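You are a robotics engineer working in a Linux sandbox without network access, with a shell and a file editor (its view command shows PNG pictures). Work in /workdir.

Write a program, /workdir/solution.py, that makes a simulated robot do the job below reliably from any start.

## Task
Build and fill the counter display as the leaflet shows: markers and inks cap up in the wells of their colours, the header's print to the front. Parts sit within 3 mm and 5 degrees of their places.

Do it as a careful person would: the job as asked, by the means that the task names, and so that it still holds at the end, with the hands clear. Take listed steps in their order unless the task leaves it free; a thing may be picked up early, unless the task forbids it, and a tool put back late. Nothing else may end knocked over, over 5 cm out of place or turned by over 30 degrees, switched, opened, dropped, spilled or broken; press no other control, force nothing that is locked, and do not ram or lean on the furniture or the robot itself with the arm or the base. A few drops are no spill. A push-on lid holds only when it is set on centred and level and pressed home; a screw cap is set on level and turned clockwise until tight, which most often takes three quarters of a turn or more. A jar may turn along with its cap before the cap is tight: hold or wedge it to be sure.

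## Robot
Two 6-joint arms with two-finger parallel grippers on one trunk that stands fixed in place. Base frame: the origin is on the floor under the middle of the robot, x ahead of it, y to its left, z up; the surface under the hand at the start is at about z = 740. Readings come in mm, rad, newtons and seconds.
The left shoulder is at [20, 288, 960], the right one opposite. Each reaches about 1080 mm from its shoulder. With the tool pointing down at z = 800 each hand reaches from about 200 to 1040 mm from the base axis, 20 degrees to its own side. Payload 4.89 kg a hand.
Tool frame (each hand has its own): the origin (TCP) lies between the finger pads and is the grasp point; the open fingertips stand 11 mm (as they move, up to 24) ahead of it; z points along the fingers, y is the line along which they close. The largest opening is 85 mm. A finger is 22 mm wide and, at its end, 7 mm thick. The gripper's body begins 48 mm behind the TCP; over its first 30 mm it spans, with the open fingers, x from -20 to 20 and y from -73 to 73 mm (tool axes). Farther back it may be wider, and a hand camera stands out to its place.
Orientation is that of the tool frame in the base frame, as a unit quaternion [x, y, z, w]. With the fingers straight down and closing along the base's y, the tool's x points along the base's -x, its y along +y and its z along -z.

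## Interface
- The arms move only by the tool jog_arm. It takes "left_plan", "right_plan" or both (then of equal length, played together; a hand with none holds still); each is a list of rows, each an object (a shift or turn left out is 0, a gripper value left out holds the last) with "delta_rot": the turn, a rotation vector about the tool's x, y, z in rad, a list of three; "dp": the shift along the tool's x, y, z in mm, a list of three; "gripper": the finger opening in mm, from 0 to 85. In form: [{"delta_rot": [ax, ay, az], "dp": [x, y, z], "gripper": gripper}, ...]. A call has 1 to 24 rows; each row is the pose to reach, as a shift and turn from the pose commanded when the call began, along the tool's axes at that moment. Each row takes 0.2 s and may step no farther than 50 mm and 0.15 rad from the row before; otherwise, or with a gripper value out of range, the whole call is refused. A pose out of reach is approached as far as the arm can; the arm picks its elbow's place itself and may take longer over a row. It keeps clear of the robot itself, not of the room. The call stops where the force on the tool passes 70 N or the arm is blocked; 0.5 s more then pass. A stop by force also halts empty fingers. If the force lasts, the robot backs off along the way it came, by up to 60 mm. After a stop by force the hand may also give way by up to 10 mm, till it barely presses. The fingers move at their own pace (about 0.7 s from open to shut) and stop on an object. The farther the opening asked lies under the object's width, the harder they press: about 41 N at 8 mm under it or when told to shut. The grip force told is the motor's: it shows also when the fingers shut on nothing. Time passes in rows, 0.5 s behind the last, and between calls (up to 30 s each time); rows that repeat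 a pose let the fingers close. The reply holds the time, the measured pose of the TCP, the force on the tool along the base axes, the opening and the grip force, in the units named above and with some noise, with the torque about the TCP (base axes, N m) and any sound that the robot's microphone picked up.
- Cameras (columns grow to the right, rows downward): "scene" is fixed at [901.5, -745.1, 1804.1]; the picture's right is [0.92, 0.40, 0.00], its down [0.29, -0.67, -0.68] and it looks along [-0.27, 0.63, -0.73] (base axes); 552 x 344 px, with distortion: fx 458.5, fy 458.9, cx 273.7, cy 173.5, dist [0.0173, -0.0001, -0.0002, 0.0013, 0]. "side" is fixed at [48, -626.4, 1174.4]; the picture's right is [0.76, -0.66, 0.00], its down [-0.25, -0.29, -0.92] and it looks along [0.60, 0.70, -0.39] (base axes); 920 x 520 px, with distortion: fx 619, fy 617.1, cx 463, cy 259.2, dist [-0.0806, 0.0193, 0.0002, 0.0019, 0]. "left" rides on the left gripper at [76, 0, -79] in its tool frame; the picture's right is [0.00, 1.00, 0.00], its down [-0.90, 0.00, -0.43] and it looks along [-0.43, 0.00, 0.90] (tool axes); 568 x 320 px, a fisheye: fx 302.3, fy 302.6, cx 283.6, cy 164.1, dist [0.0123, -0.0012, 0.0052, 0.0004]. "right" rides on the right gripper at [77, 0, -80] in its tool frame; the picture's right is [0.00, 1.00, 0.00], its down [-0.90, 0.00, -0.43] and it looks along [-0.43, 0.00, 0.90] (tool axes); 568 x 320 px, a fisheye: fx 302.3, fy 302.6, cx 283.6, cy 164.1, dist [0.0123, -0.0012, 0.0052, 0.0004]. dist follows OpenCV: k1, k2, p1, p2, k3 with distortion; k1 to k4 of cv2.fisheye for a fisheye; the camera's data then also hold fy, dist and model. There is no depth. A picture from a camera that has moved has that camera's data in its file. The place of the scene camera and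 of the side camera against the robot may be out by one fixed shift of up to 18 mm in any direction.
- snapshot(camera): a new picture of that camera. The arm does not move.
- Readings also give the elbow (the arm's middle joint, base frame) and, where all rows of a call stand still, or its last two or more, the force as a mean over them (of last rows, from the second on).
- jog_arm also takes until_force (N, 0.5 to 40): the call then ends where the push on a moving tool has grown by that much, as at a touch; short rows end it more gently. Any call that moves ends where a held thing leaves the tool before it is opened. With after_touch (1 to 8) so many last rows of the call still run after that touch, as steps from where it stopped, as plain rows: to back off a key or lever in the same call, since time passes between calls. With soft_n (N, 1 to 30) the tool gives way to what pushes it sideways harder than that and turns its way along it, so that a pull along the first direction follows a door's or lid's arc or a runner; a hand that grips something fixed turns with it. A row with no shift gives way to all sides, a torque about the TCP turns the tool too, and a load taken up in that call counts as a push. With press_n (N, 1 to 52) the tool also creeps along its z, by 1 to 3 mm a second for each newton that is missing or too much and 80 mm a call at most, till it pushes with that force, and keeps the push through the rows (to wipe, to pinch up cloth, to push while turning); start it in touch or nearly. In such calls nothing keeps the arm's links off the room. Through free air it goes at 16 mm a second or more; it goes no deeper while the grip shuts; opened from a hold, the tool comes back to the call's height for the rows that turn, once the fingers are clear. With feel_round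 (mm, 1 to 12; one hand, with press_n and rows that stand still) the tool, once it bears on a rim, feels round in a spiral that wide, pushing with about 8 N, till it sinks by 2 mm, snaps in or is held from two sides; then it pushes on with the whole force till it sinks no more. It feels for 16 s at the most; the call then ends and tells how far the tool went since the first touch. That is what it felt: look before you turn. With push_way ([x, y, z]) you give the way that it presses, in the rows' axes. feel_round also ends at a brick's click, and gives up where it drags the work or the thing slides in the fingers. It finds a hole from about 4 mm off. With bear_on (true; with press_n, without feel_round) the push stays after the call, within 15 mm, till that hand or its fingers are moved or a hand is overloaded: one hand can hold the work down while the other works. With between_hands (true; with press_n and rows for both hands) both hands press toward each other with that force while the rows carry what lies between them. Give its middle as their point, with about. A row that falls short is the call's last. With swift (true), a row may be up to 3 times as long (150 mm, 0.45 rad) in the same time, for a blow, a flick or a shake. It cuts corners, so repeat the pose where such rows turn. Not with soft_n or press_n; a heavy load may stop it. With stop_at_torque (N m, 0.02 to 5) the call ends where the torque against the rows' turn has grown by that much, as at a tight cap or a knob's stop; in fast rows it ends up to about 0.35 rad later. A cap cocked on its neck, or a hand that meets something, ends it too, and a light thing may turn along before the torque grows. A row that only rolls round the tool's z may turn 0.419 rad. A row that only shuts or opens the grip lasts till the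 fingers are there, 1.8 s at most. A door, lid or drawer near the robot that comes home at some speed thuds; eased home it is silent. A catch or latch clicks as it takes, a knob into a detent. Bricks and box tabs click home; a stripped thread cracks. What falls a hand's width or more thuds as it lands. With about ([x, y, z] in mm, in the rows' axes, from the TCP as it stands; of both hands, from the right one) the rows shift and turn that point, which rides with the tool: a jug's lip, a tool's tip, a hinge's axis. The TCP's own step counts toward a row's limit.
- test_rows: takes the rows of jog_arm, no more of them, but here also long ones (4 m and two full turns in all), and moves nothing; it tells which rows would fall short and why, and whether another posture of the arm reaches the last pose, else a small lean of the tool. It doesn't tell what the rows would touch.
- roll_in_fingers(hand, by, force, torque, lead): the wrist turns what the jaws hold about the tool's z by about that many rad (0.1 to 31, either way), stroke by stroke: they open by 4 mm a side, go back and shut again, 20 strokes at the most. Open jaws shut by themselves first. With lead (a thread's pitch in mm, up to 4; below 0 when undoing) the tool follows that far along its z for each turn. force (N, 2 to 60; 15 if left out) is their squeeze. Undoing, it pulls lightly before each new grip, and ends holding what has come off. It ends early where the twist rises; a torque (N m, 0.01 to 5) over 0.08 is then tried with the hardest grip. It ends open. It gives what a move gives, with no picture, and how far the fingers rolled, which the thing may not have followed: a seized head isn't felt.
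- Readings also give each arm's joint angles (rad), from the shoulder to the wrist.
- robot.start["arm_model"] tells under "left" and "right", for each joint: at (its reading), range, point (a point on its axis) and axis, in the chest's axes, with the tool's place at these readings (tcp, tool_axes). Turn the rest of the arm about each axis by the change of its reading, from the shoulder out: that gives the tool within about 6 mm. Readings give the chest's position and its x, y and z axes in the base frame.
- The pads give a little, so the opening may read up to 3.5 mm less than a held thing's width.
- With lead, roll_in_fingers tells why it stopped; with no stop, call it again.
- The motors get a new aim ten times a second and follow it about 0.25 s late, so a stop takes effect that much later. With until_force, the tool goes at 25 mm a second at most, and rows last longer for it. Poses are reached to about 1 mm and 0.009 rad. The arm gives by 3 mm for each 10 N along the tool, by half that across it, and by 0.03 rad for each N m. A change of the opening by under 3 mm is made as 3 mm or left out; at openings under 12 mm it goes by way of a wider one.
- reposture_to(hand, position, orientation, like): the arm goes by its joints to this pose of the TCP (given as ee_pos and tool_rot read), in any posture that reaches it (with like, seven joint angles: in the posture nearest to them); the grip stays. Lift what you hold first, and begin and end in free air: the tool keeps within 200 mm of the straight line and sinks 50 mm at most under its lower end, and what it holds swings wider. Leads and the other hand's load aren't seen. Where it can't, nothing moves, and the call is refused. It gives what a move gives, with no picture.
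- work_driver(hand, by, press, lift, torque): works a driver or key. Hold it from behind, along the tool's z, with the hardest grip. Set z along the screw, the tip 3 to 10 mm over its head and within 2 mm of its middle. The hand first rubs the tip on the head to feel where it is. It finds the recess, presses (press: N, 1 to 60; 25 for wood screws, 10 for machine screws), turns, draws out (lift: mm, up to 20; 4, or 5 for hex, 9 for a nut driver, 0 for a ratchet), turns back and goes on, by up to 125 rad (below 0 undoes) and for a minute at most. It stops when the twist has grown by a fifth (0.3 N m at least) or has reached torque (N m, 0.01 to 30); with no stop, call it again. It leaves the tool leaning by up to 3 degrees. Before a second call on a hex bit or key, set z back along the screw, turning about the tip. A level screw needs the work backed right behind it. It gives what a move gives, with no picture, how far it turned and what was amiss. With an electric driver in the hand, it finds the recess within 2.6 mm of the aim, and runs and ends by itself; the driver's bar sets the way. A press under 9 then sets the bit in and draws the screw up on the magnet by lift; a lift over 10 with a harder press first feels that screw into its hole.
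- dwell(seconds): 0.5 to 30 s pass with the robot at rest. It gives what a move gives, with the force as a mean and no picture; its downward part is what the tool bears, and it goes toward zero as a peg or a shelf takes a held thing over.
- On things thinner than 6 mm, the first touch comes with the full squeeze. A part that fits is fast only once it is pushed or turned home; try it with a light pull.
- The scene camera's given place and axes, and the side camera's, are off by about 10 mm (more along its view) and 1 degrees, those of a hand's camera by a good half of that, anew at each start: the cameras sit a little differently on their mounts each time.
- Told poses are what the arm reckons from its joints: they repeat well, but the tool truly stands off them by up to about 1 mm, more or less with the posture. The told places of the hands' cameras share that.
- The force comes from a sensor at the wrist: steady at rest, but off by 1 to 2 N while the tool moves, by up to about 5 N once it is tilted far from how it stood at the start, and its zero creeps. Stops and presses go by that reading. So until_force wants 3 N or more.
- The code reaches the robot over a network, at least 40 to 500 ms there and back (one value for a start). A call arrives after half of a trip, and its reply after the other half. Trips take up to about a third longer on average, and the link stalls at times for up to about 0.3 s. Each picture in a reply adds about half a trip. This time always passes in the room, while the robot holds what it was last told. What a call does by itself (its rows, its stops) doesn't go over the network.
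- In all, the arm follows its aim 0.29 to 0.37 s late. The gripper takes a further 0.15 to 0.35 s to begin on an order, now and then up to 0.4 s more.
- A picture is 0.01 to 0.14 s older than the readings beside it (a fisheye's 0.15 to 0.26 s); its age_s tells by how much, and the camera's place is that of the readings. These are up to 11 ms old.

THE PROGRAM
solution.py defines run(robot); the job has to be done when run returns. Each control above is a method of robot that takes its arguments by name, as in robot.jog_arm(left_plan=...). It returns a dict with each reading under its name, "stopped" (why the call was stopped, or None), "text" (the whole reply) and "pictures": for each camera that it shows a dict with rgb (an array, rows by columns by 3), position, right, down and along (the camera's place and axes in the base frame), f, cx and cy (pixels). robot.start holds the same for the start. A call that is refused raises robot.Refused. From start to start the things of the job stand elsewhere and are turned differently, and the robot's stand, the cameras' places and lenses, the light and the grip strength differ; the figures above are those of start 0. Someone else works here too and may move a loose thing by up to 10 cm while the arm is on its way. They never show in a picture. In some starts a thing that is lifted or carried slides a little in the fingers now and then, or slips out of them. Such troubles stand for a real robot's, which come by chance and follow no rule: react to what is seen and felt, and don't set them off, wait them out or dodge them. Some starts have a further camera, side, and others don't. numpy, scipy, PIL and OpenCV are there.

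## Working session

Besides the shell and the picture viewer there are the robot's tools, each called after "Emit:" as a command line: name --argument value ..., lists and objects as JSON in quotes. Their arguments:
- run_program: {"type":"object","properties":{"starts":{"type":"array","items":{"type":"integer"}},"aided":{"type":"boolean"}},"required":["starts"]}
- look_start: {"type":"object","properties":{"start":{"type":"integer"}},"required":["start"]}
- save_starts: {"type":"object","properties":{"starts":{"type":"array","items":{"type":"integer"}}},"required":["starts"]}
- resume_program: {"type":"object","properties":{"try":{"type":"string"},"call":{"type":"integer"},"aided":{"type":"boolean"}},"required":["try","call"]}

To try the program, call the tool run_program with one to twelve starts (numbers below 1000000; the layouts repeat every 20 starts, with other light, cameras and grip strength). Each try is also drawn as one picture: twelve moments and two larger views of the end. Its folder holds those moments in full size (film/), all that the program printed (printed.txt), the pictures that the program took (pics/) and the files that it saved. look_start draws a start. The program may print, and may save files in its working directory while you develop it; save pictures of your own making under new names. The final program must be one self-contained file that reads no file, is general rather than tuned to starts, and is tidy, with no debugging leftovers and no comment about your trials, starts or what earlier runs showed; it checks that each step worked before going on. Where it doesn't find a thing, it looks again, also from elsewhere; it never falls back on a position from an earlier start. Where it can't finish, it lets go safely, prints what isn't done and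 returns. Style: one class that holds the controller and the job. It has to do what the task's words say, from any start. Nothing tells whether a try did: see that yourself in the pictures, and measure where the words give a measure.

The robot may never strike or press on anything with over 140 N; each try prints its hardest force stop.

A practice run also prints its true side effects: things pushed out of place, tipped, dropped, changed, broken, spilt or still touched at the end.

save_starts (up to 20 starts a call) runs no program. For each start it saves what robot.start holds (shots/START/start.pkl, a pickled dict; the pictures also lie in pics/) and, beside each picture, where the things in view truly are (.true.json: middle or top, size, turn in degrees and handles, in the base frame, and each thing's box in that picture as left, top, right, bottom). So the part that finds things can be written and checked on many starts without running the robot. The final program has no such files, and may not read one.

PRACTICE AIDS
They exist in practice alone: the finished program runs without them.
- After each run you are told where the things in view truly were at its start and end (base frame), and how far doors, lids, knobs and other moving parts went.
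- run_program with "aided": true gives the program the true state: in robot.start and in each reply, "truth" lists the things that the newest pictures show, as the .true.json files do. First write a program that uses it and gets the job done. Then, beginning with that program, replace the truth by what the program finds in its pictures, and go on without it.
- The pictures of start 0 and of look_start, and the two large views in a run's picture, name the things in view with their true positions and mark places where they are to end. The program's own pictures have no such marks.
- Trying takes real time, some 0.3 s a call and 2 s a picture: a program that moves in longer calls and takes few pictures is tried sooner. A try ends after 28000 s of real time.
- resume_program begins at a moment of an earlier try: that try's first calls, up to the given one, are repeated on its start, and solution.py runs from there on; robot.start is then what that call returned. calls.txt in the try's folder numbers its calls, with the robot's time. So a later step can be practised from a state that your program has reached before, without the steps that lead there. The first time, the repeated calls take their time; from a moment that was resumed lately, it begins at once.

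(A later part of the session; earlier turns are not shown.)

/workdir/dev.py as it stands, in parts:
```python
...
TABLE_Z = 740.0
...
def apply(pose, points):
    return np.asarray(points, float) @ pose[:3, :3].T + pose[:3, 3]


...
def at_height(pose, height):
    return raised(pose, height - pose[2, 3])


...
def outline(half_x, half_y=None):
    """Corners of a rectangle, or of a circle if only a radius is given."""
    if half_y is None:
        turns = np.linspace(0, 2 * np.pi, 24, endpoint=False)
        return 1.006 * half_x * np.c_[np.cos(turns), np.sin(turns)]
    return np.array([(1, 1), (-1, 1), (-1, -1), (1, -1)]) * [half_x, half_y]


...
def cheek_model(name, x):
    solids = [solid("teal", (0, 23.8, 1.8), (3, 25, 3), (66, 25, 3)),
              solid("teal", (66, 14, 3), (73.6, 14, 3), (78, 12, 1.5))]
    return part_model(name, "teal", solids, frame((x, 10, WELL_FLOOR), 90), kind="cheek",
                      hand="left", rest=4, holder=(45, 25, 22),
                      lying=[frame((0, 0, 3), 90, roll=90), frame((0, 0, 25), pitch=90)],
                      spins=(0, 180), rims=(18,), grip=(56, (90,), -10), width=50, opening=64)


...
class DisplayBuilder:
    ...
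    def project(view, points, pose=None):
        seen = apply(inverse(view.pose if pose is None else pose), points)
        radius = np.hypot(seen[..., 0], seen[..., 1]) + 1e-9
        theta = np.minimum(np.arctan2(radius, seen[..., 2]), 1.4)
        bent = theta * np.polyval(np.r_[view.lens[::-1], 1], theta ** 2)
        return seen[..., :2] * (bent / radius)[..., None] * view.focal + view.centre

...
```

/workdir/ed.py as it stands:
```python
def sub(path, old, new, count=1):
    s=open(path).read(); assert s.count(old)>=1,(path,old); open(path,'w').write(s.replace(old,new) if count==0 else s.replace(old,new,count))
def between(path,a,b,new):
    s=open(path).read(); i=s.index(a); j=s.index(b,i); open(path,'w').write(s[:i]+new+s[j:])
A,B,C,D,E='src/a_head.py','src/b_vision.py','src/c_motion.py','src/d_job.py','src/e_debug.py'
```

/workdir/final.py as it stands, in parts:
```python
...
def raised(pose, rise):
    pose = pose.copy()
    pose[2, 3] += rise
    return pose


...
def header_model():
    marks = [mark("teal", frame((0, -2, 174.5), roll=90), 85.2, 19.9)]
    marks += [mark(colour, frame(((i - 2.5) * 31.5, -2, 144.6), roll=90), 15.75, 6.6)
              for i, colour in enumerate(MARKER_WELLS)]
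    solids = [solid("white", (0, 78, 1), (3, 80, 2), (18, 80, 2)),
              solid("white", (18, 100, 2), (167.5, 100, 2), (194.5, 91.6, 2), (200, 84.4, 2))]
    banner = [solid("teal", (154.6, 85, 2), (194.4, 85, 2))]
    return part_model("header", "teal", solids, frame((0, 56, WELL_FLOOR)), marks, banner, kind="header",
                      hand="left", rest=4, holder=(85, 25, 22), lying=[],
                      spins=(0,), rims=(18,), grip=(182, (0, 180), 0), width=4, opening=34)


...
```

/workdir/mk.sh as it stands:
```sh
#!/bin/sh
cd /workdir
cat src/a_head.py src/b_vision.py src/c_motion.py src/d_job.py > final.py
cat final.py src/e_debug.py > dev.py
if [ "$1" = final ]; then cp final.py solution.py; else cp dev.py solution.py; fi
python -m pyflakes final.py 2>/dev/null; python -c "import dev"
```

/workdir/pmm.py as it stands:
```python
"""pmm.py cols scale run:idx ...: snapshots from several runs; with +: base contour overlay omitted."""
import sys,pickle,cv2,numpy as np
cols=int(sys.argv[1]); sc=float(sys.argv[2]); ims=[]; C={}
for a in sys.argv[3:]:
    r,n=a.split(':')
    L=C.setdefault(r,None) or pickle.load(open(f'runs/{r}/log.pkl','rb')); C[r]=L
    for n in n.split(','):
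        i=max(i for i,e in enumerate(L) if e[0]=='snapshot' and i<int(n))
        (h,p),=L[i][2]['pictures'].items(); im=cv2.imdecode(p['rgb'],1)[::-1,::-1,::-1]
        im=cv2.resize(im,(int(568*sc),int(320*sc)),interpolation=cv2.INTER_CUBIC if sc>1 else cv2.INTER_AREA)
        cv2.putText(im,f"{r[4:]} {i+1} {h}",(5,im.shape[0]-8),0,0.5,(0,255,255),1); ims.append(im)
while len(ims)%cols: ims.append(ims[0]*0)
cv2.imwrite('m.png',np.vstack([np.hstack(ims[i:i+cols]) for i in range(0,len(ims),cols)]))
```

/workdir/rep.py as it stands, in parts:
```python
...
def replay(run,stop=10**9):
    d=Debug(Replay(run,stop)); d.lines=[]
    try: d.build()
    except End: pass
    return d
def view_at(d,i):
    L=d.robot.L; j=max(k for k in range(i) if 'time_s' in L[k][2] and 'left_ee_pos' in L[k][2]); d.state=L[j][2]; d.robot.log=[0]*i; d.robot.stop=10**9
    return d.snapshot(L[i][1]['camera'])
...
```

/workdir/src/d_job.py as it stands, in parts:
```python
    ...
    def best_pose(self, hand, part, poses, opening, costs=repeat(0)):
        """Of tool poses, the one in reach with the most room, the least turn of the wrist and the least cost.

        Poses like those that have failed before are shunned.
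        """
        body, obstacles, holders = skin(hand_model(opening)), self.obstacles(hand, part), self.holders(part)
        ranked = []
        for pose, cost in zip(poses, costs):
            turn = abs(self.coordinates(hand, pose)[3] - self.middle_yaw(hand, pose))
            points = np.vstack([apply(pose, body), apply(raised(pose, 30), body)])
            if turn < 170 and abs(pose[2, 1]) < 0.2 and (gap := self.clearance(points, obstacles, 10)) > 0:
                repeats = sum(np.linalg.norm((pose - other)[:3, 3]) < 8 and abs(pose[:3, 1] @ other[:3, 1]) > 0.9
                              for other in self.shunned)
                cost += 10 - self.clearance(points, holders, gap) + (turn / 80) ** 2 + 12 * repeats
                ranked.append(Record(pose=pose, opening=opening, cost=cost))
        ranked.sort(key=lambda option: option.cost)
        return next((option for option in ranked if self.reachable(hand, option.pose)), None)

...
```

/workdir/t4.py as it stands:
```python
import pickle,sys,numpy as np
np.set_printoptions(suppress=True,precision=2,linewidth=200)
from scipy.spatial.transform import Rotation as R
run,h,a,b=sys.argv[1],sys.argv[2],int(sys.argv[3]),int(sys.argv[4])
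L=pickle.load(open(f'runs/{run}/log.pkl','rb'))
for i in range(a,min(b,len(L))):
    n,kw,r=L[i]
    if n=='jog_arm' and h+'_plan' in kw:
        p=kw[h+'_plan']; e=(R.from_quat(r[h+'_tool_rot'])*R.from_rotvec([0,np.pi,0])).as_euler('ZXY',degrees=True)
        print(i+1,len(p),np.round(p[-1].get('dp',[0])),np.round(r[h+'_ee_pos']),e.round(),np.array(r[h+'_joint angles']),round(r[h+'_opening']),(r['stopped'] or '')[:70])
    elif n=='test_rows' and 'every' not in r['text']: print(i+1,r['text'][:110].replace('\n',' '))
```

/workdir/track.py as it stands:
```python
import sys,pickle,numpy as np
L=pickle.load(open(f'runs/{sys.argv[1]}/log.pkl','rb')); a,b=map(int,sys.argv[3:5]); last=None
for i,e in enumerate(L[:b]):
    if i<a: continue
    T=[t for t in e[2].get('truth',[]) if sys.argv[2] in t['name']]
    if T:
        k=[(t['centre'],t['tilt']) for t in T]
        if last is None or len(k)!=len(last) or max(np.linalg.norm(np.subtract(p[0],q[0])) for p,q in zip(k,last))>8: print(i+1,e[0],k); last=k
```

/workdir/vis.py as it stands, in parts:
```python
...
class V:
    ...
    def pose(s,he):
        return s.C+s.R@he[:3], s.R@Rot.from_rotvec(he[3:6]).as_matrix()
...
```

Emit:
run_program --starts '[1069,1070,1071,1072,1073,1074]' --aided true

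```text
start 1069: the program ran to its end; ended at 1823 s after 981 calls; force stops 0; side effects: none; picture: runs/030_start1069/film.png
truly, at the start (base frame, mm): white display base middle [425.0, 29.0, 752.0], turned 75.0 degrees; teal side cheek middle [520.0, 395.0, 783.0], turned -90.0 degrees; teal side cheek middle [520.0, 305.0, 783.0], turned -90.0 degrees; printed header board middle [568.0, 350.0, 844.0], turned -90.0 degrees; teal marker bridge middle [380.0, 355.0, 759.0], turned -90.0 degrees; black refill marker middle [563.0, -240.0, 811.0], turned -90.0 degrees; blue refill marker middle [508.0, -295.0, 811.0], turned -90.0 degrees; green refill marker middle [508.0, -185.0, 811.0], turned -90.0 degrees; orange refill marker middle [563.0, -295.0, 811.0], turned -90.0 degrees; red refill marker middle [563.0, -185.0, 811.0], turned -90.0 degrees; purple refill marker middle [508.0, -240.0, 811.0], turned -90.0 degrees; black ink refill middle [407.0, -324.0, 777.0], turned -67.0 degrees; blue ink refill middle [361.0, -214.0, 777.0], turned -67.0 degrees; red ink refill middle [384.0, -269.0, 777.0], turned -67.0 degrees; leaflet middle [767.0, -38.0, 873.0], turned -92.0 degrees; ink bottle tray middle [384.0, -269.0, 746.0], turned -67.0 degrees
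truly, at the end (base frame, mm): white display base middle [425.0, 29.0, 752.0], turned 75.0 degrees; teal side cheek middle [386.0, -79.0, 785.0], turned 165.0 degrees; teal side cheek middle [445.0, 142.0, 785.0], turned 165.0 degrees; printed header board middle [372.0, 43.0, 846.0], turned 75.0 degrees; teal marker bridge middle [415.0, 32.0, 815.0], turned 75.0 degrees; black refill marker middle [392.0, -50.0, 813.0], turned -61.0 degrees; blue refill marker middle [401.0, -18.0, 813.0], turned -16.0 degrees; green refill marker middle [410.0, 15.0, 813.0], turned -15.0 degrees; orange refill marker middle [418.0, 47.0, 813.0], turned 15.0 degrees; red refill marker middle [429.0, 80.0, 813.0], turned -45.0 degrees; purple refill marker middle [437.0, 113.0, 813.0], turned -29.0 degrees; black ink refill middle [447.0, -39.0, 779.0], turned 102.0 degrees; blue ink refill middle [462.0, 19.0, 779.0], turned 84.0 degrees; red ink refill middle [479.0, 77.0, 779.0], turned 122.0 degrees; ink bottle tray middle [384.0, -269.0, 746.0], turned -67.0 degrees
first cheek: it is not where it was
first cheek tries 1 PART84
second cheek: it is not where it was
bridge tries 1 BASE95
black marker: it is not where it was
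black marker tries 1 PART54
blue marker: it is not where it was
blue marker tries 1 BASE59
green marker: it is not where it was
green marker tries 1 PART75
orange marker: it is not where it was
orange marker tries 1 PART76
red marker: it is not where it was
red marker tries 1 PART12
purple marker: it is not where it was
purple marker: the left arm fell short (out of reach)
purple marker tries 2 BASE23
black ink: it is not where it was
black ink tries 1 PART79
blue ink: it is not where it was
blue ink tries 1 PART57
red ink: it is not where it was
header tries 1 BASE13 lean-2.3/-3.1mm lean-0.8/-1.2mm
The display is built and filled.

start 1070: the program ran to its end; ended at 1273 s after 847 calls; force stops 0; side effects: none; picture: runs/030_start1070/film.png
truly, at the start (base frame, mm): white display base middle [500.0, 26.0, 752.0], turned -23.0 degrees; teal side cheek middle [570.0, 345.0, 783.0], turned -90.0 degrees; teal side cheek middle [570.0, 255.0, 783.0], turned -90.0 degrees; printed header board middle [618.0, 300.0, 844.0], turned -90.0 degrees; teal marker bridge middle [430.0, 305.0, 759.0], turned -90.0 degrees; black refill marker middle [612.0, -290.0, 811.0], turned -90.0 degrees; blue refill marker middle [557.0, -345.0, 811.0], turned -90.0 degrees; green refill marker middle [557.0, -235.0, 811.0], turned -90.0 degrees; orange refill marker middle [612.0, -345.0, 811.0], turned -90.0 degrees; red refill marker middle [612.0, -235.0, 811.0], turned -90.0 degrees; purple refill marker middle [557.0, -290.0, 811.0], turned -90.0 degrees; black ink refill middle [443.0, -357.0, 777.0], turned -97.0 degrees; blue ink refill middle [458.0, -238.0, 777.0], turned -97.0 degrees; red ink refill middle [451.0, -297.0, 777.0], turned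 -97.0 degrees; ink bottle tray middle [451.0, -297.0, 746.0], turned -97.0 degrees; leaflet middle [802.0, -91.0, 873.0], turned -94.0 degrees
truly, at the end (base frame, mm): white display base middle [500.0, 26.0, 752.0], turned -23.0 degrees; teal side cheek middle [399.0, 80.0, 785.0], turned -113.0 degrees; teal side cheek middle [608.0, -10.0, 785.0], turned -113.0 degrees; printed header board middle [522.0, 76.0, 846.0], turned -23.0 degrees; teal marker bridge middle [503.0, 35.0, 815.0], turned 157.0 degrees; black refill marker middle [425.0, 69.0, 813.0], turned -8.0 degrees; blue refill marker middle [456.0, 55.0, 813.0], turned -53.0 degrees; green refill marker middle [488.0, 42.0, 813.0], turned -143.0 degrees; orange refill marker middle [518.0, 29.0, 813.0], turned -98.0 degrees; red refill marker middle [550.0, 16.0, 813.0], turned -97.0 degrees; purple refill marker middle [582.0, 2.0, 813.0], turned -98.0 degrees; black ink refill middle [429.0, 14.0, 779.0], turned -21.0 degrees; blue ink refill middle [485.0, -10.0, 779.0], turned -75.0 degrees; red ink refill middle [540.0, -34.0, 779.0], turned -30.0 degrees; ink bottle tray middle [451.0, -297.0, 746.0], turned -97.0 degrees
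first cheek tries 1 BASE75
orange marker: it is not where it was
orange marker tries 1 PART47
red marker: it is not where it was
purple marker: it is not where it was
black ink: it is not where it was
black ink tries 1 PART76
blue ink: it is not where it was
blue ink tries 1 BASE30
red ink: it is not where it was
red ink tries 1 BASE17
header tries 1 BASE59 lean-2.0/-3.6mm lean-2.1/-3.6mm lean-0.8/-1.4mm
The display is built and filled.

start 1071: the program ran to its end; ended at 1096 s after 624 calls; force stops 0; side effects: none; picture: runs/030_start1071/film.png
truly, at the start (base frame, mm): white display base middle [589.0, 18.0, 752.0], turned -86.0 degrees; teal side cheek middle [620.0, 345.0, 783.0], turned -90.0 degrees; teal side cheek middle [620.0, 255.0, 783.0], turned -90.0 degrees; printed header board middle [668.0, 300.0, 844.0], turned -90.0 degrees; teal marker bridge middle [480.0, 305.0, 759.0], turned -90.0 degrees; black refill marker middle [663.0, -290.0, 811.0], turned -90.0 degrees; blue refill marker middle [608.0, -345.0, 811.0], turned -90.0 degrees; green refill marker middle [608.0, -235.0, 811.0], turned -90.0 degrees; orange refill marker middle [663.0, -345.0, 811.0], turned -90.0 degrees; red refill marker middle [663.0, -235.0, 811.0], turned -90.0 degrees; purple refill marker middle [608.0, -290.0, 811.0], turned -90.0 degrees; black ink refill middle [481.0, -310.0, 777.0], turned -80.0 degrees; blue ink refill middle [461.0, -192.0, 777.0], turned -80.0 degrees; red ink refill middle [471.0, -251.0, 777.0], turned -80.0 degrees; ink bottle tray middle [471.0, -251.0, 746.0], turned -80.0 degrees; leaflet middle [851.0, 57.0, 873.0], turned -78.0 degrees
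truly, at the end (base frame, mm): white display base middle [589.0, 18.0, 752.0], turned -86.0 degrees; teal side cheek middle [578.0, 409.0, 743.0], turned 178.0 degrees; teal side cheek middle [620.0, 255.0, 783.0], turned -90.0 degrees; printed header board middle [668.0, 300.0, 844.0], turned -90.0 degrees; teal marker bridge middle [527.0, 304.0, 752.0], turned -90.0 degrees; black refill marker middle [663.0, -290.0, 811.0], turned -90.0 degrees; blue refill marker middle [608.0, -345.0, 811.0], turned -90.0 degrees; green refill marker middle [608.0, -235.0, 811.0], turned -90.0 degrees; orange refill marker middle [663.0, -345.0, 811.0], turned -90.0 degrees; red refill marker middle [663.0, -235.0, 811.0], turned -90.0 degrees; purple refill marker middle [608.0, -290.0, 811.0], turned -90.0 degrees; black ink refill middle [481.0, -310.0, 777.0], turned -80.0 degrees; blue ink refill middle [461.0, -192.0, 777.0], turned -80.0 degrees; red ink refill middle [471.0, -251.0, 777.0], turned -80.0 degrees; ink bottle tray middle [471.0, -251.0, 746.0], turned -80.0 degrees
first cheek: it slipped out of the fingers
first cheek: the fingers met something
first cheek: the fingers did not close on it
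first cheek: the fingers did not close on it
Stopped: the first cheek could not be put in
Not done: first cheek, second cheek, bridge, black marker, blue marker, green marker, orange marker, red marke

start 1072: the program ran to its end; ended at 1405 s after 864 calls; force stops 0; side effects: none; picture: runs/030_start1072/film.png
truly, at the start (base frame, mm): white display base middle [483.0, 57.0, 752.0], turned -48.0 degrees; teal side cheek middle [570.0, 395.0, 783.0], turned -90.0 degrees; teal side cheek middle [570.0, 305.0, 783.0], turned -90.0 degrees; printed header board middle [618.0, 350.0, 844.0], turned -90.0 degrees; teal marker bridge middle [430.0, 355.0, 759.0], turned -90.0 degrees; black refill marker middle [613.0, -240.0, 811.0], turned -90.0 degrees; blue refill marker middle [558.0, -295.0, 811.0], turned -90.0 degrees; green refill marker middle [558.0, -185.0, 811.0], turned -90.0 degrees; orange refill marker middle [613.0, -295.0, 811.0], turned -90.0 degrees; red refill marker middle [613.0, -185.0, 811.0], turned -90.0 degrees; purple refill marker middle [558.0, -240.0, 811.0], turned -90.0 degrees; black ink refill middle [445.0, -274.0, 777.0], turned -97.0 degrees; blue ink refill middle [460.0, -155.0, 777.0], turned -97.0 degrees; red ink refill middle [453.0, -214.0, 777.0], turned -97.0 degrees; leaflet middle [795.0, 29.0, 873.0], turned -88.0 degrees; ink bottle tray middle [453.0, -214.0, 746.0], turned -97.0 degrees
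truly, at the end (base frame, mm): white display base middle [483.0, 57.0, 752.0], turned -48.0 degrees; teal side cheek middle [566.0, -22.0, 785.0], turned -139.0 degrees; teal side cheek middle [415.0, 149.0, 785.0], turned -138.0 degrees; printed header board middle [523.0, 94.0, 846.0], turned -48.0 degrees; teal marker bridge middle [490.0, 64.0, 815.0], turned 132.0 degrees; black refill marker middle [434.0, 128.0, 813.0], turned -3.0 degrees; blue refill marker middle [455.0, 101.0, 813.0], turned -91.0 degrees; green refill marker middle [478.0, 76.0, 813.0], turned -169.0 degrees; orange refill marker middle [502.0, 52.0, 813.0], turned -123.0 degrees; red refill marker middle [524.0, 26.0, 813.0], turned -139.0 degrees; purple refill marker middle [546.0, 0.0, 813.0], turned -136.0 degrees; black ink refill middle [413.0, 75.0, 779.0], turned -57.0 degrees; blue ink refill middle [452.0, 30.0, 779.0], turned -73.0 degrees; red ink refill middle [492.0, -14.0, 779.0], turned -65.0 degrees; ink bottle tray middle [453.0, -214.0, 746.0], turned -97.0 degrees
second cheek tries 1 BASE76
bridge: it is not where it was
bridge tries 1 PART27
black marker: it is not where it was
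black marker tries 1 PART10
green marker: it is not where it was
orange marker: it is not where it was
orange marker tries 1 BASE94
red marker: it is not where it was
red marker tries 1 BASE69
purple marker tries 1 BASE89
blue ink: it is not where it was
blue ink tries 1 PART48
red ink: it is not where it was
red ink tries 1 PART97
header tries 1 lean2.1/3.5mm lean1.8/2.1mm lean-0.6/-1.5mm
The display is built and filled.

start 1073: the program ran to its end; ended at 1307 s after 813 calls; force stops 0; side effects: none; picture: runs/030_start1073/film.png
truly, at the start (base frame, mm): white display base middle [528.0, -33.0, 752.0], turned -5.0 degrees; teal side cheek middle [620.0, 395.0, 783.0], turned -90.0 degrees; teal side cheek middle [620.0, 305.0, 783.0], turned -90.0 degrees; printed header board middle [668.0, 350.0, 844.0], turned -90.0 degrees; teal marker bridge middle [480.0, 355.0, 759.0], turned -90.0 degrees; black refill marker middle [663.0, -240.0, 811.0], turned -90.0 degrees; blue refill marker middle [608.0, -295.0, 811.0], turned -90.0 degrees; green refill marker middle [608.0, -185.0, 811.0], turned -90.0 degrees; orange refill marker middle [663.0, -295.0, 811.0], turned -90.0 degrees; red refill marker middle [663.0, -185.0, 811.0], turned -90.0 degrees; purple refill marker middle [608.0, -240.0, 811.0], turned -90.0 degrees; black ink refill middle [527.0, -328.0, 777.0], turned -75.0 degrees; blue ink refill middle [495.0, -212.0, 777.0], turned -75.0 degrees; red ink refill middle [511.0, -270.0, 777.0], turned -75.0 degrees; ink bottle tray middle [511.0, -270.0, 746.0], turned -75.0 degrees; leaflet middle [806.0, 137.0, 873.0], turned -87.0 degrees
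truly, at the end (base frame, mm): white display base middle [528.0, -32.0, 752.0], turned -5.0 degrees; teal side cheek middle [643.0, -33.0, 785.0], turned -95.0 degrees; teal side cheek middle [416.0, -12.0, 785.0], turned -95.0 degrees; printed header board middle [533.0, 22.0, 846.0], turned -5.0 degrees; teal marker bridge middle [529.0, -23.0, 815.0], turned 175.0 degrees; black refill marker middle [444.0, -16.0, 813.0], turned -140.0 degrees; blue refill marker middle [478.0, -18.0, 813.0], turned -89.0 degrees; green refill marker middle [511.0, -22.0, 813.0], turned -95.0 degrees; orange refill marker middle [546.0, -25.0, 813.0], turned -78.0 degrees; red refill marker middle [580.0, -27.0, 813.0], turned -49.0 degrees; purple refill marker middle [614.0, -31.0, 813.0], turned -70.0 degrees; black ink refill middle [464.0, -66.0, 779.0], turned 40.0 degrees; blue ink refill middle [524.0, -71.0, 779.0], turned 1.0 degrees; red ink refill middle [584.0, -77.0, 779.0], turned 10.0 degrees; ink bottle tray middle [511.0, -270.0, 746.0], turned -75.0 degrees
bridge: it is not where it was
bridge tries 1 PART67
black marker: it is not where it was
black marker tries 1 PART60
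blue marker: it is not where it was
blue marker tries 1 PART36
green marker: it is not where it was
green marker tries 1 BASE77
orange marker: it is not where it was
orange marker tries 1 PART44
red marker: it is not where it was
red marker tries 1 BASE17
purple marker: it is not where it was
purple marker tries 1 BASE81
header: it is not where it was
header tries 1 PART49 slid6 slid8 lean-0.4/-1.8mm
The display is built and filled.

start 1074: the program ran to its end; ended at 1524 s after 933 calls; force stops 0; side effects: none; picture: runs/030_start1074/film.png
truly, at the start (base frame, mm): white display base middle [555.0, -39.0, 752.0], turned 126.0 degrees; teal side cheek middle [570.0, 295.0, 783.0], turned -90.0 degrees; teal side cheek middle [570.0, 205.0, 783.0], turned -90.0 degrees; printed header board middle [618.0, 250.0, 844.0], turned -90.0 degrees; teal marker bridge middle [430.0, 255.0, 759.0], turned -90.0 degrees; black refill marker middle [612.0, -340.0, 811.0], turned -90.0 degrees; blue refill marker middle [557.0, -395.0, 811.0], turned -90.0 degrees; green refill marker middle [557.0, -285.0, 811.0], turned -90.0 degrees; orange refill marker middle [612.0, -395.0, 811.0], turned -90.0 degrees; red refill marker middle [612.0, -285.0, 811.0], turned -90.0 degrees; purple refill marker middle [557.0, -340.0, 811.0], turned -90.0 degrees; black ink refill middle [364.0, -385.0, 777.0], turned -91.0 degrees; blue ink refill middle [366.0, -265.0, 777.0], turned -91.0 degrees; red ink refill middle [365.0, -325.0, 777.0], turned -91.0 degrees; leaflet middle [855.0, -61.0, 873.0], turned -94.0 degrees
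truly, at the end (base frame, mm): white display base middle [555.0, -40.0, 752.0], turned 126.0 degrees; teal side cheek middle [615.0, -137.0, 785.0], turned -144.0 degrees; teal side cheek middle [480.0, 47.0, 785.0], turned -144.0 degrees; printed header board middle [511.0, -72.0, 846.0], turned 126.0 degrees; teal marker bridge middle [547.0, -46.0, 815.0], turned -54.0 degrees; black refill marker middle [597.0, -114.0, 813.0], turned -56.0 degrees; blue refill marker middle [577.0, -86.0, 813.0], turned -115.0 degrees; green refill marker middle [557.0, -59.0, 813.0], turned -83.0 degrees; orange refill marker middle [538.0, -32.0, 813.0], turned -114.0 degrees; red refill marker middle [517.0, -4.0, 813.0], turned -121.0 degrees; purple refill marker middle [496.0, 23.0, 813.0], turned -141.0 degrees; black ink refill middle [623.0, -64.0, 779.0], turned -178.0 degrees; blue ink refill middle [587.0, -15.0, 779.0], turned 135.0 degrees; red ink refill middle [551.0, 32.0, 779.0], turned 164.0 degrees; ink bottle tray middle [365.0, -325.0, 746.0], turned -91.0 degrees
first cheek tries 1 BASE78 slid5 slid7
second cheek: it is not where it was
second cheek tries 1 PART31 slid4
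bridge: it is not where it was
bridge: it slipped out of the fingers
bridge tries 1 PART64
black marker: it is not where it was
black marker tries 1 PART48
blue marker: it is not where it was
blue marker tries 1 PART72
green marker: it is not where it was
green marker tries 1 BASE86
orange marker: it is not where it was
red marker: it is not where it was
purple marker: it is not where it was
purple marker tries 1 PART39
black ink tries 1 BASE39 slid5
red ink: it is not where it was
red ink tries 1 PART87
header: it is not where it was
header tries 1 PART73 slid-4 lean-1.0/-1.6mm
The display is built and filled.
```

```bash
cd /workdir; grep "INSTALL\|MISL\|REARR\|plan_\|grasp\|CLEAR\|follow\|touch" runs/030_start1071/trace.txt | grep -v "None" | cut -c1-130; python track.py 030_start1071 cheek 90 700 | cut -c1-110;  python track.py 030_start1071 bridge 90 700 | cut -c1-110
```

```text
[86 101s] INSTALL first cheek
[86 101s] MISLEAD ['BASE20']
[88 101s]   grasp left [621. 345. 800.   1. -10.   0.] 64 part [621. 345. 744.] [ 0. -0.  1.] flat True
[93 113s]    follow first cheek 1 0.9 28 err [0.9 0.2 0.1] tilt 0.0/0
[99 129s]    follow first cheek 1 0.96 92 err [ 0.5  1.  -0.1] tilt 0.0/0
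[103 134s]    follow first cheek 1 0.98 136 err [ 0.7  0.8 -0.6] tilt 0.0/0
[128 172s] CLEAR
[140 183s] REARRANGE first cheek err [ 1.7 -1.  -2.7] tilt 86.3/90
[158 207s]   plan_lay_out left [563. 481. 767. -67.   0.   0.] 6
[158 207s]   grasp left [535. 410. 763.  92.   0.   0.] 65 part [533. 449. 740.] [ 0.03 -1.    0.06] flat False
[163 221s]    follow first cheek 2 0.92 146 err [ 1.4 -1.1 -2.5] tilt 86.2/90
[168 236s]    follow first cheek 2 0.87 220 err [ 1.2 -0.3 -1.8] tilt 87.2/90
[170 240s]   touch [0.  0.9 9.7] [-0.8, 0.6, 2.2] 
[170 240s] CLEAR
[183 257s] REARRANGE first cheek err [ 2.5 -3.1 -2. ] tilt 90.0/90
[203 282s]   plan_lay_out left [570. 464. 763. -67.   0.   0.] 6
[203 282s]   grasp left [534. 426. 763.  95.   0.   0.] 65 part [532. 447. 743.] [ 0.08 -1.    0.  ] flat True
[208 296s]    follow first cheek 1 0.84 59 err [ 1.6 -2.2 -2. ] tilt 90.0/90
[213 312s]    follow first cheek 1 0.84 144 err [ 1.1  0.3 -2. ] tilt 90.0/90
[215 316s]   touch [0.9 0.1 5.5] [-0.6, 0.4, 1.2] 
[215 316s] CLEAR
[228 333s] REARRANGE first cheek err [ 2.8 -3.3 -2. ] tilt 90.0/90
[246 360s]   plan_lay_out left [573. 456. 763. -67.   0.   0.] 6
[246 360s]   grasp left [534. 435. 763.  94.   0.   0.] 65 part [533. 447. 743.] [ 0.08 -1.    0.  ] flat True
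[251 374s]    follow first cheek 1 0.89 62 err [ 1.9 -1.5 -2. ] tilt 90.0/90
[257 390s]    follow first cheek 1 0.82 145 err [ 1.5  0.2 -2. ] tilt 90.0/90
[260 396s]   touch [ 0.3 -0.2  2.7] [0.1, 0.6, 1.3] 
[261 396s]    follow first cheek 1 0.83 192 err [ 0.9  0.3 -2. ] tilt 90.0/90
[263 399s] CLEAR
[276 416s] REARRANGE first cheek err [ 1.8 -3.1  0. ] tilt 90.0/90
[294 445s]   plan_lay_out left [563. 481. 763. -67.   0.   0.] 6
[294 445s]   grasp left [544. 407. 763.  87.   0.   0.] 65 part [546. 446. 743.] [-0.05 -1.    0.  ] flat True
[299 460s]    follow first cheek 1 0.72 49 err [ 1.1 -2.7 -0. ] tilt 90.0/90
[307 479s]    follow first cheek 1 0.78 126 err [ 1. -0. -0.] tilt 90.0/90
[310 484s]   touch [0.5 0.9 9.8] [-0.3, 0.5, 1.5] 
[310 484s] CLEAR
[323 501s] REARRANGE first cheek err [ 1.8 -3.1  0. ] tilt 90.0/90
[330 531s]   plan_lay_out left [596. 473. 763. -69.   0.   0.] 2
[330 531s]   grasp left [544. 416. 763.  87.   0.   0.] 65 part [546. 446. 743.] [-0.06 -1.    0.  ] flat True
[335 540s]    follow first cheek 1 0.75 52 err [ 0.9 -2.8 -0. ] tilt 90.0/90
[341 556s]    follow first cheek 1 0.84 140 err [ 0.9  0.1 -0. ] tilt 90.0/90
[343 561s]   touch [ 0.9 -0.   6.8] [-0.5, 1.2, 1.6] 
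[343 561s] CLEAR
[356 578s] REARRANGE first cheek err [ 2.2 -3.5  0. ] tilt 90.0/90
[374 608s]   plan_lay_out left [570. 464. 762. 113.   0.   0.] 6
[374 608s]   grasp left [545. 424. 762. -92.   0.   0.] 65 part [546. 445. 743.] [-0.04 -1.    0.  ] flat True
[379 622s]    follow first cheek 1 0.62 42 err [ 1.  -3.7 -0. ] tilt 90.0/90
[385 639s]    follow first cheek 1 0.69 106 err [ 0.4 -4.4 -0. ] tilt 90.0/90
[390 647s]   touch [-0.2  0.1  6.7] [-0.8, 0.4, 1.4] 
[390 647s] CLEAR
[403 664s] REARRANGE first cheek err [ 1.1 -2.7  0. ] tilt 90.0/90
[419 696s]   plan_lay_out left [573. 456. 762. 113.   0.   0.] 6
[419 696s]   grasp left [544. 434. 762. -92.   0.   0.] 65 part [545. 446. 743.] [-0.04 -1.    0.  ] flat True
[424 710s]    follow first cheek 1 0.7 47 err [ 1.2 -2.9 -0. ] tilt 90.0/90
[430 726s]    follow first cheek 1 0.77 114 err [ 0.6 -1.1 -0.1] tilt 90.0/90
[434 733s]   touch [-0.  -0.1  2.8] [-1.1, 0.6, 1.1] 
[435 733s]    follow first cheek 1 0.8 140 err [ 0.7  0.3 -0.1] tilt 90.1/90
[437 736s] CLEAR
[450 754s] REARRANGE first cheek err [ 1.6 -1.7  0.6] tilt 95.1/90
[471 787s]   plan_lay_out left [570. 464. 771. -67.   0.   0.] 6
[471 787s]   grasp left [575. 425. 766.  91.   0.   0.] 65 part [575. 446. 747.] [ 0.02 -1.   -0.09] flat False
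[476 802s]    follow first cheek 2 0.62 120 err [ 1.3 -1.7  0.7] tilt 94.9/90
[484 821s]    follow first cheek 2 0.51 152 err [0.5 0.3 4. ] tilt 95.3/90
[487 825s]    follow first cheek 2 0.5 173 err [0.5 0.3 3.3] tilt 95.2/90
[489 828s] CLEAR
[502 845s] REARRANGE first cheek err [0.7 2.  4. ] tilt 85.8/90
[509 878s]   plan_lay_out left [593. 481. 769. -69.   0.   0.] 2
[509 878s]   grasp left [575. 411. 766.  89.   0.   0.] 65 part [576. 450. 744.] [-0.02 -1.    0.07] flat False
[514 886s]    follow first cheek 2 0.58 114 err [ 0.9 -2.1  3.8] tilt 86.3/90
[522 905s]    follow first cheek 2 0.58 167 err [1.  0.1 2.4] tilt 87.2/90
[526 912s]   touch [ 0.5 -0.   3.6] [-1.3, 0.2, 0.8] 
[526 912s] CLEAR
[539 929s] REARRANGE first cheek err [ 1.7 -1.9 -4.1] tilt 92.5/90
[559 962s]   plan_lay_out left [573. 456. 769. -67.   0.   0.] 6
[559 962s]   grasp left [575. 434. 762.  91.   0.   0.] 65 part [575. 446. 741.] [ 0.01 -1.   -0.04] flat False
[564 976s]    follow first cheek 2 0.63 125 err [ 1.2 -1.6 -1.4] tilt 93.3/90
[569 992s]    follow first cheek 2 0.56 170 err [ 1.2  0.6 -1.3] tilt 92.2/90
[571 997s]   touch [0.5 0.4 3.2] [-1.4, 0.6, -0.1] 
[571 997s] CLEAR
[584 1013s] REARRANGE first cheek err [ 0.5 -1.6  1.3] tilt 96.3/90
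[606 1046s]   plan_lay_out left [457.  89. 775.  62.  18.   0.] 8
[606 1046s]   grasp left [575. 434. 770.  91.  18.   0.] 65 part [575. 446. 749.] [ 0.02 -0.99 -0.11] flat False
[611 1063s]    follow first cheek 2 0.6 118 err [ 0.7 -1.7  0.9] tilt 96.3/90
[616 1078s]    follow first cheek 2 0.56 163 err [ 0.8 -2.2  0.2] tilt 96.2/90
[619 1083s]    follow first cheek 2 0.45 157 err [ 0.9 -2.2 -0.2] tilt 95.2/90
[621 1086s] CLEAR
91 test_rows [([620.0, 345.0, 783.0], 0), ([620.0, 255.0, 783.0], 0)]
106 jog_arm [([620.0, 346.0, 823.0], 0), ([620.0, 255.0, 783.0], 0)]
110 jog_arm [([620.0, 346.0, 944.0], 0), ([620.0, 255.0, 783.0], 0)]
111 jog_arm [([578.0, 121.0, 943.0], 0), ([620.0, 255.0, 783.0], 0)]
112 jog_arm [([579.0, 121.0, 839.0], 0), ([620.0, 255.0, 783.0], 0)]
114 jog_arm [([579.0, 121.0, 919.0], 0), ([620.0, 255.0, 783.0], 0)]
116 jog_arm [([579.0, 121.0, 1063.0], 0), ([620.0, 255.0, 783.0], 0)]
117 jog_arm [([377.0, 430.0, 1062.0], 10), ([620.0, 255.0, 783.0], 0)]
128 jog_arm [([533.0, 411.0, 745.0], 90), ([620.0, 255.0, 783.0], 0)]
262 jog_arm [([542.0, 410.0, 743.0], 90), ([620.0, 255.0, 783.0], 0)]
436 jog_arm [([553.0, 409.0, 743.0], 90), ([620.0, 255.0, 783.0], 0)]
438 jog_arm [([574.0, 409.0, 743.0], 90), ([620.0, 255.0, 783.0], 0)]
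91 test_rows [([480.0, 305.0, 759.0], 0)]
170 jog_arm [([480.0, 309.0, 781.0], 17)]
171 jog_arm [([480.0, 306.0, 759.0], 0)]
215 jog_arm [([480.0, 310.0, 782.0], 18)]
216 jog_arm [([480.0, 305.0, 759.0], 0)]
260 jog_arm [([480.0, 310.0, 782.0], 18)]
262 jog_arm [([490.0, 311.0, 781.0], 18)]
264 jog_arm [([493.0, 305.0, 759.0], 0)]
310 jog_arm [([493.0, 310.0, 782.0], 18)]
311 jog_arm [([493.0, 305.0, 759.0], 0)]
343 jog_arm [([492.0, 309.0, 783.0], 18)]
344 jog_arm [([493.0, 304.0, 759.0], 0)]
390 jog_arm [([493.0, 309.0, 783.0], 18)]
391 jog_arm [([493.0, 304.0, 759.0], 0)]
434 jog_arm [([493.0, 309.0, 782.0], 18)]
436 jog_arm [([502.0, 309.0, 782.0], 18)]
438 jog_arm [([526.0, 304.0, 752.0], 23)]
```

```bash
cd /workdir; python pmm.py 3 0.9 030_start1071:140,168,450,484,487,522; python t4.py 030_start1071 left 484 490 | cut -c1-170;  python t4.py 030_start1071 left 522 527 | cut -c1-200; python t4.py 030_start1071 left 616 622 | cut -c1-200; python track.py 030_start1071 rack 0 10
```

```text
485 2 [-2.  0. -0.] [574. 427. 814.] [91. -0. -0.] [-0.27  0.35  0.    2.1   2.46  1.58  1.31] 66 
486 10 [ 0. -0. 44.] [574. 427. 770.] [91.  0. -0.] [-0.27  0.45  0.    2.12  2.57  1.58  1.32] 66 
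488 1 [0] [574. 428. 770.] [91.  0.  0.] [-0.28  0.45  0.    2.12  2.57  1.57  1.31] 42 
489 1 [0] [574. 428. 770.] [91.  0.  0.] [-0.28  0.45  0.    2.12  2.57  1.57  1.31] 42 
490 20 [   0.    1. -270.] [ 574.  427. 1040.] [91.  0.  0.] [-0.28  0.04  0.    1.79  1.83  1.57  1.31] 42 
523 2 [-2.  1.  0.] [574. 409. 814.] [90. -0. -1.] [-0.23  0.35  0.    2.1   2.47  1.59  1.33] 65 
524 2 [ 0. -0. -0.] [575. 408. 814.] [90. -0. -1.] [-0.23  0.36  0.    2.1   2.46  1.6   1.34] 65 
525 2 [-1.  0.  0.] [575. 409. 814.] [90. -1. -2.] [-0.23  0.35  0.    2.11  2.48  1.6   1.34] 65 
526 11 [ 2.  0. 49.] [575. 409. 768.] [90. -0. -1.] [-0.23  0.46  0.    2.12  2.59  1.59  1.34] 65 stopped in row 11 (left hand): the force on the tool changed by as muc
527 20 [  -5.   -1. -272.] [ 575.  409. 1040.] [90. -0. -1.] [-0.23  0.04  0.    1.8   1.85  1.59  1.34] 65 
617 2 [1. 1. 0.] [575. 434. 818.] [91. -0. 18.] [-0.43  0.36  0.    2.08  2.31  1.28  1.13] 65 
618 11 [-15.  -0.  46.] [576. 434. 769.] [91. -0. 18.] [-0.43  0.46  0.    2.1   2.44  1.28  1.14] 65 
620 1 [0] [576. 434. 770.] [91. -1. 18.] [-0.43  0.46  0.    2.1   2.44  1.28  1.13] 42 
621 1 [0] [576. 434. 770.] [91. -1. 18.] [-0.43  0.46  0.    2.1   2.44  1.28  1.13] 42 
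622 19 [  84.   -3. -256.] [ 575.  434. 1039.] [91. -0. 18.] [-0.43  0.06  0.    1.78  1.71  1.28  1.13] 41 
```

View /workdir/m.png

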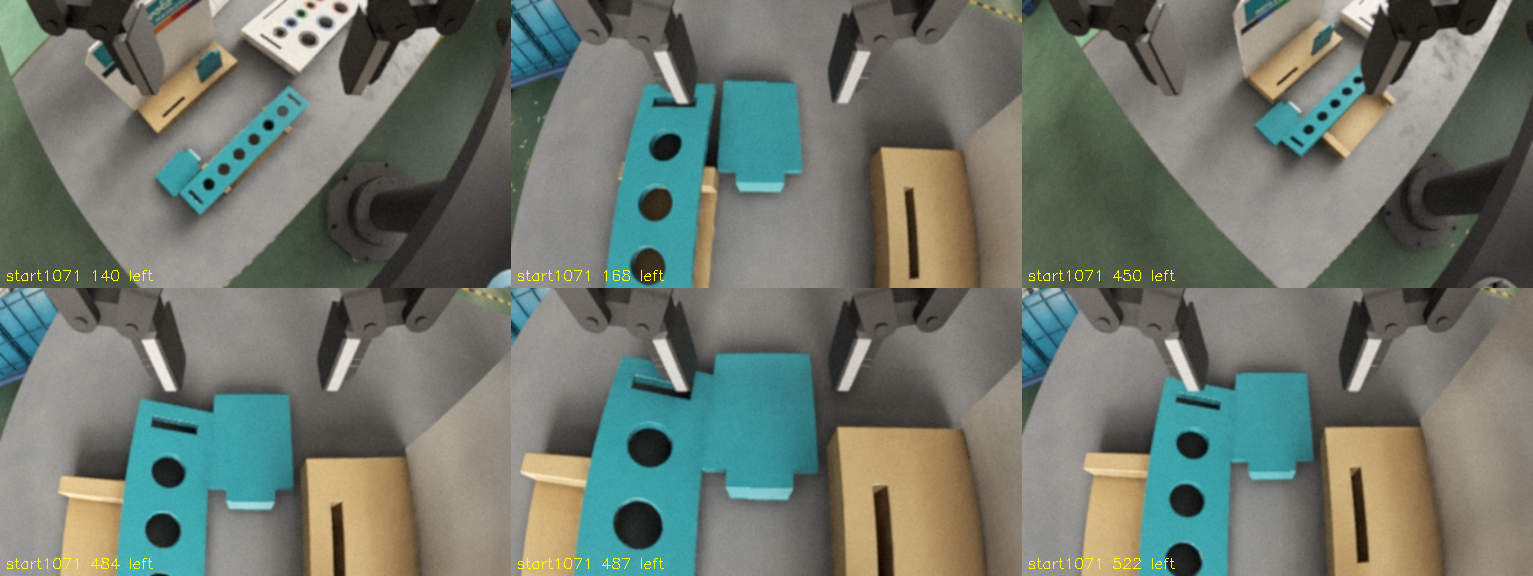

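```bash
cd /workdir; cat > t9.py <<'E'
from rep import *
import dev
d=replay('030_start1071',141)
ims=[]
for i in (139,167):
    v=view_at(d,i); im=cv2.resize((v.rgb*255).astype(np.uint8),None,fx=1.5,fy=1.5,interpolation=cv2.INTER_CUBIC)
    for p in d.parts:
        if p.hand!='left': continue
        hx,hy,h=p.holder; P=at_height(p.home,TABLE_Z)
        c=np.c_[outline(hx,hy),np.full(4,h)]; pts=np.linspace(c,np.roll(c,1,0),12).transpose(1,0,2).reshape(-1,3)
        q=d.project(v,apply(P,pts))*1.5; cv2.polylines(im,[q.astype(np.int32)],True,(255,0,0),1)
    ims.append(im[::-1,::-1,::-1])
cv2.imwrite('m.png',np.hstack(ims))
E
sed -i 's/holder=(45, 25, 22)/holder=(45, 25, 22)/' src/a_head.py; python t9.py
```

```text
first cheek: it slipped out of the fingers
replay ends at 141 jog_arm
```

View /workdir/m.png

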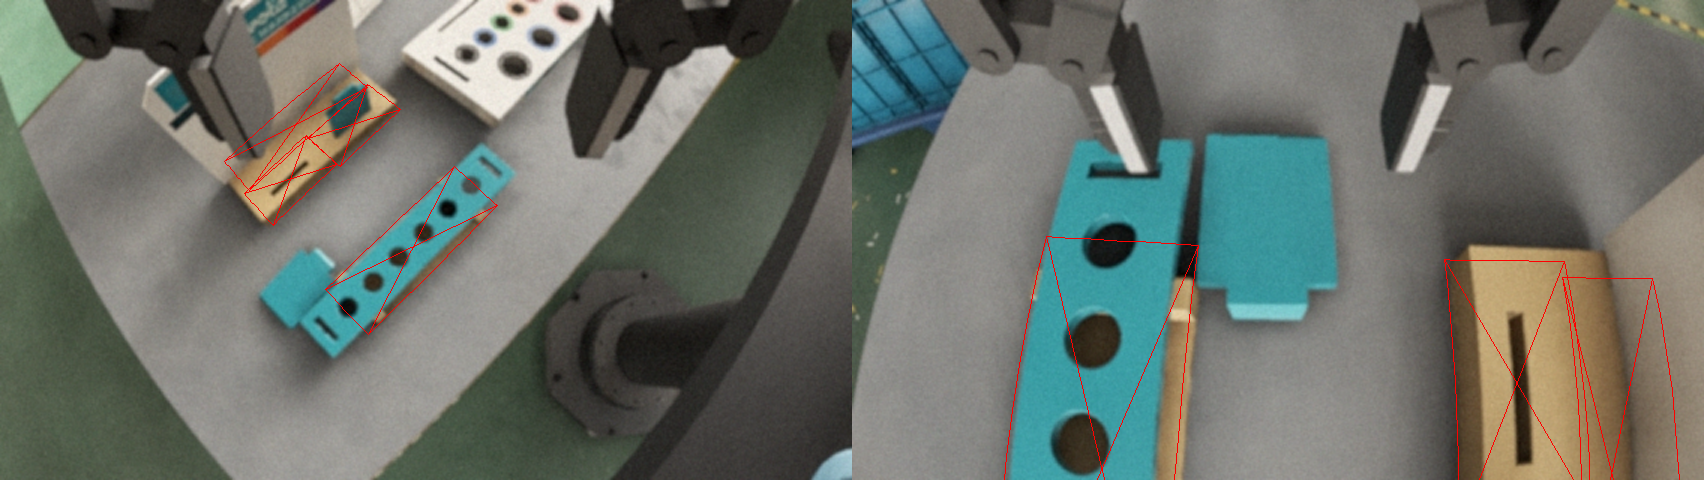

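```bash
cd /workdir; cat > e8.py <<'E'
from ed import *
sub(A,'holder=(45, 25, 22)','holder=(52, 22, 22)')
sub(A,'holder=(85, 25, 22)','holder=(95, 27, 22)')
sub(D,'''            points = np.vstack([apply(pose, body), apply(raised(pose, 30), body)])
''','''            # The small rise keeps a thin plate from passing between the points.
            points = np.vstack([apply(raised(pose, rise), body) for rise in (0, 4, 30)])
''')
sub(D,'''                repeats = sum(np.linalg.norm((pose - other)[:3, 3]) < 8 and abs(pose[:3, 1] @ other[:3, 1]) > 0.9
                              for other in self.shunned)
''','''                repeats = sum(8 / max(8, np.linalg.norm((pose - other)[:3, 3]))
                              for other in self.shunned if abs(pose[:3, 1] @ other[:3, 1]) > 0.9)
''')
E
python e8.py; ./mk.sh; python rep.py 030_start1071 175 | grep "plan_\|grasp\|replay" ; sed -i 's/^MOVES = .*/MOVES = 0/' src/e_debug.py; ./mk.sh; ls -d runs/028_* | xargs -n1 basename | xargs -P2 -I{} sh -c 'echo {} $(python rep.py {} | grep "replay ends\|display is built\|fell short\|Stopped" | head -2)'
```

```text
replay ends at 158 test_rows
[88 101s]   grasp left [621. 345. 800.   1. -10.   0.] 64 part [621. 345. 744.] [ 0. -0.  1.] flat True
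[140 183s]   plan_stand_up left None
[142 207s]   plan_stand_up right None
[158 207s]   plan_lay_out left [444.  95. 758. -25.   0.   0.] 7
[158 207s]   grasp left [535. 410. 755.   2.   0.   0.] 85 part [533. 449. 740.] [ 0.03 -1.    0.06] flat False
028_start1052 The display is built and filled.
028_start1049 The display is built and filled.
028_start1053 The display is built and filled.
028_start1054 The display is built and filled.
028_start1055 The display is built and filled.
028_start1056 The display is built and filled.
028_start1057 The display is built and filled.
028_start1058 The display is built and filled.
028_start1059 The display is built and filled.
028_start1060 The display is built and filled.
028_start1061 The display is built and filled.
028_start1062 The display is built and filled.
```

```bash
cd /workdir; sed -i "s/^DROPS = .*/DROPS = (0, 1, 2)/; s/^ONLY = .*/ONLY = ('cheek', 'bridge')/" src/e_debug.py; ./mk.sh; sed -n 4,10p src/e_debug.py
```

```text
import pickle, time, traceback
BIAS = 0
DROPS = (0, 1, 2)
MOVES = 0
INSPECT = 0
ONLY = ('cheek', 'bridge')
```

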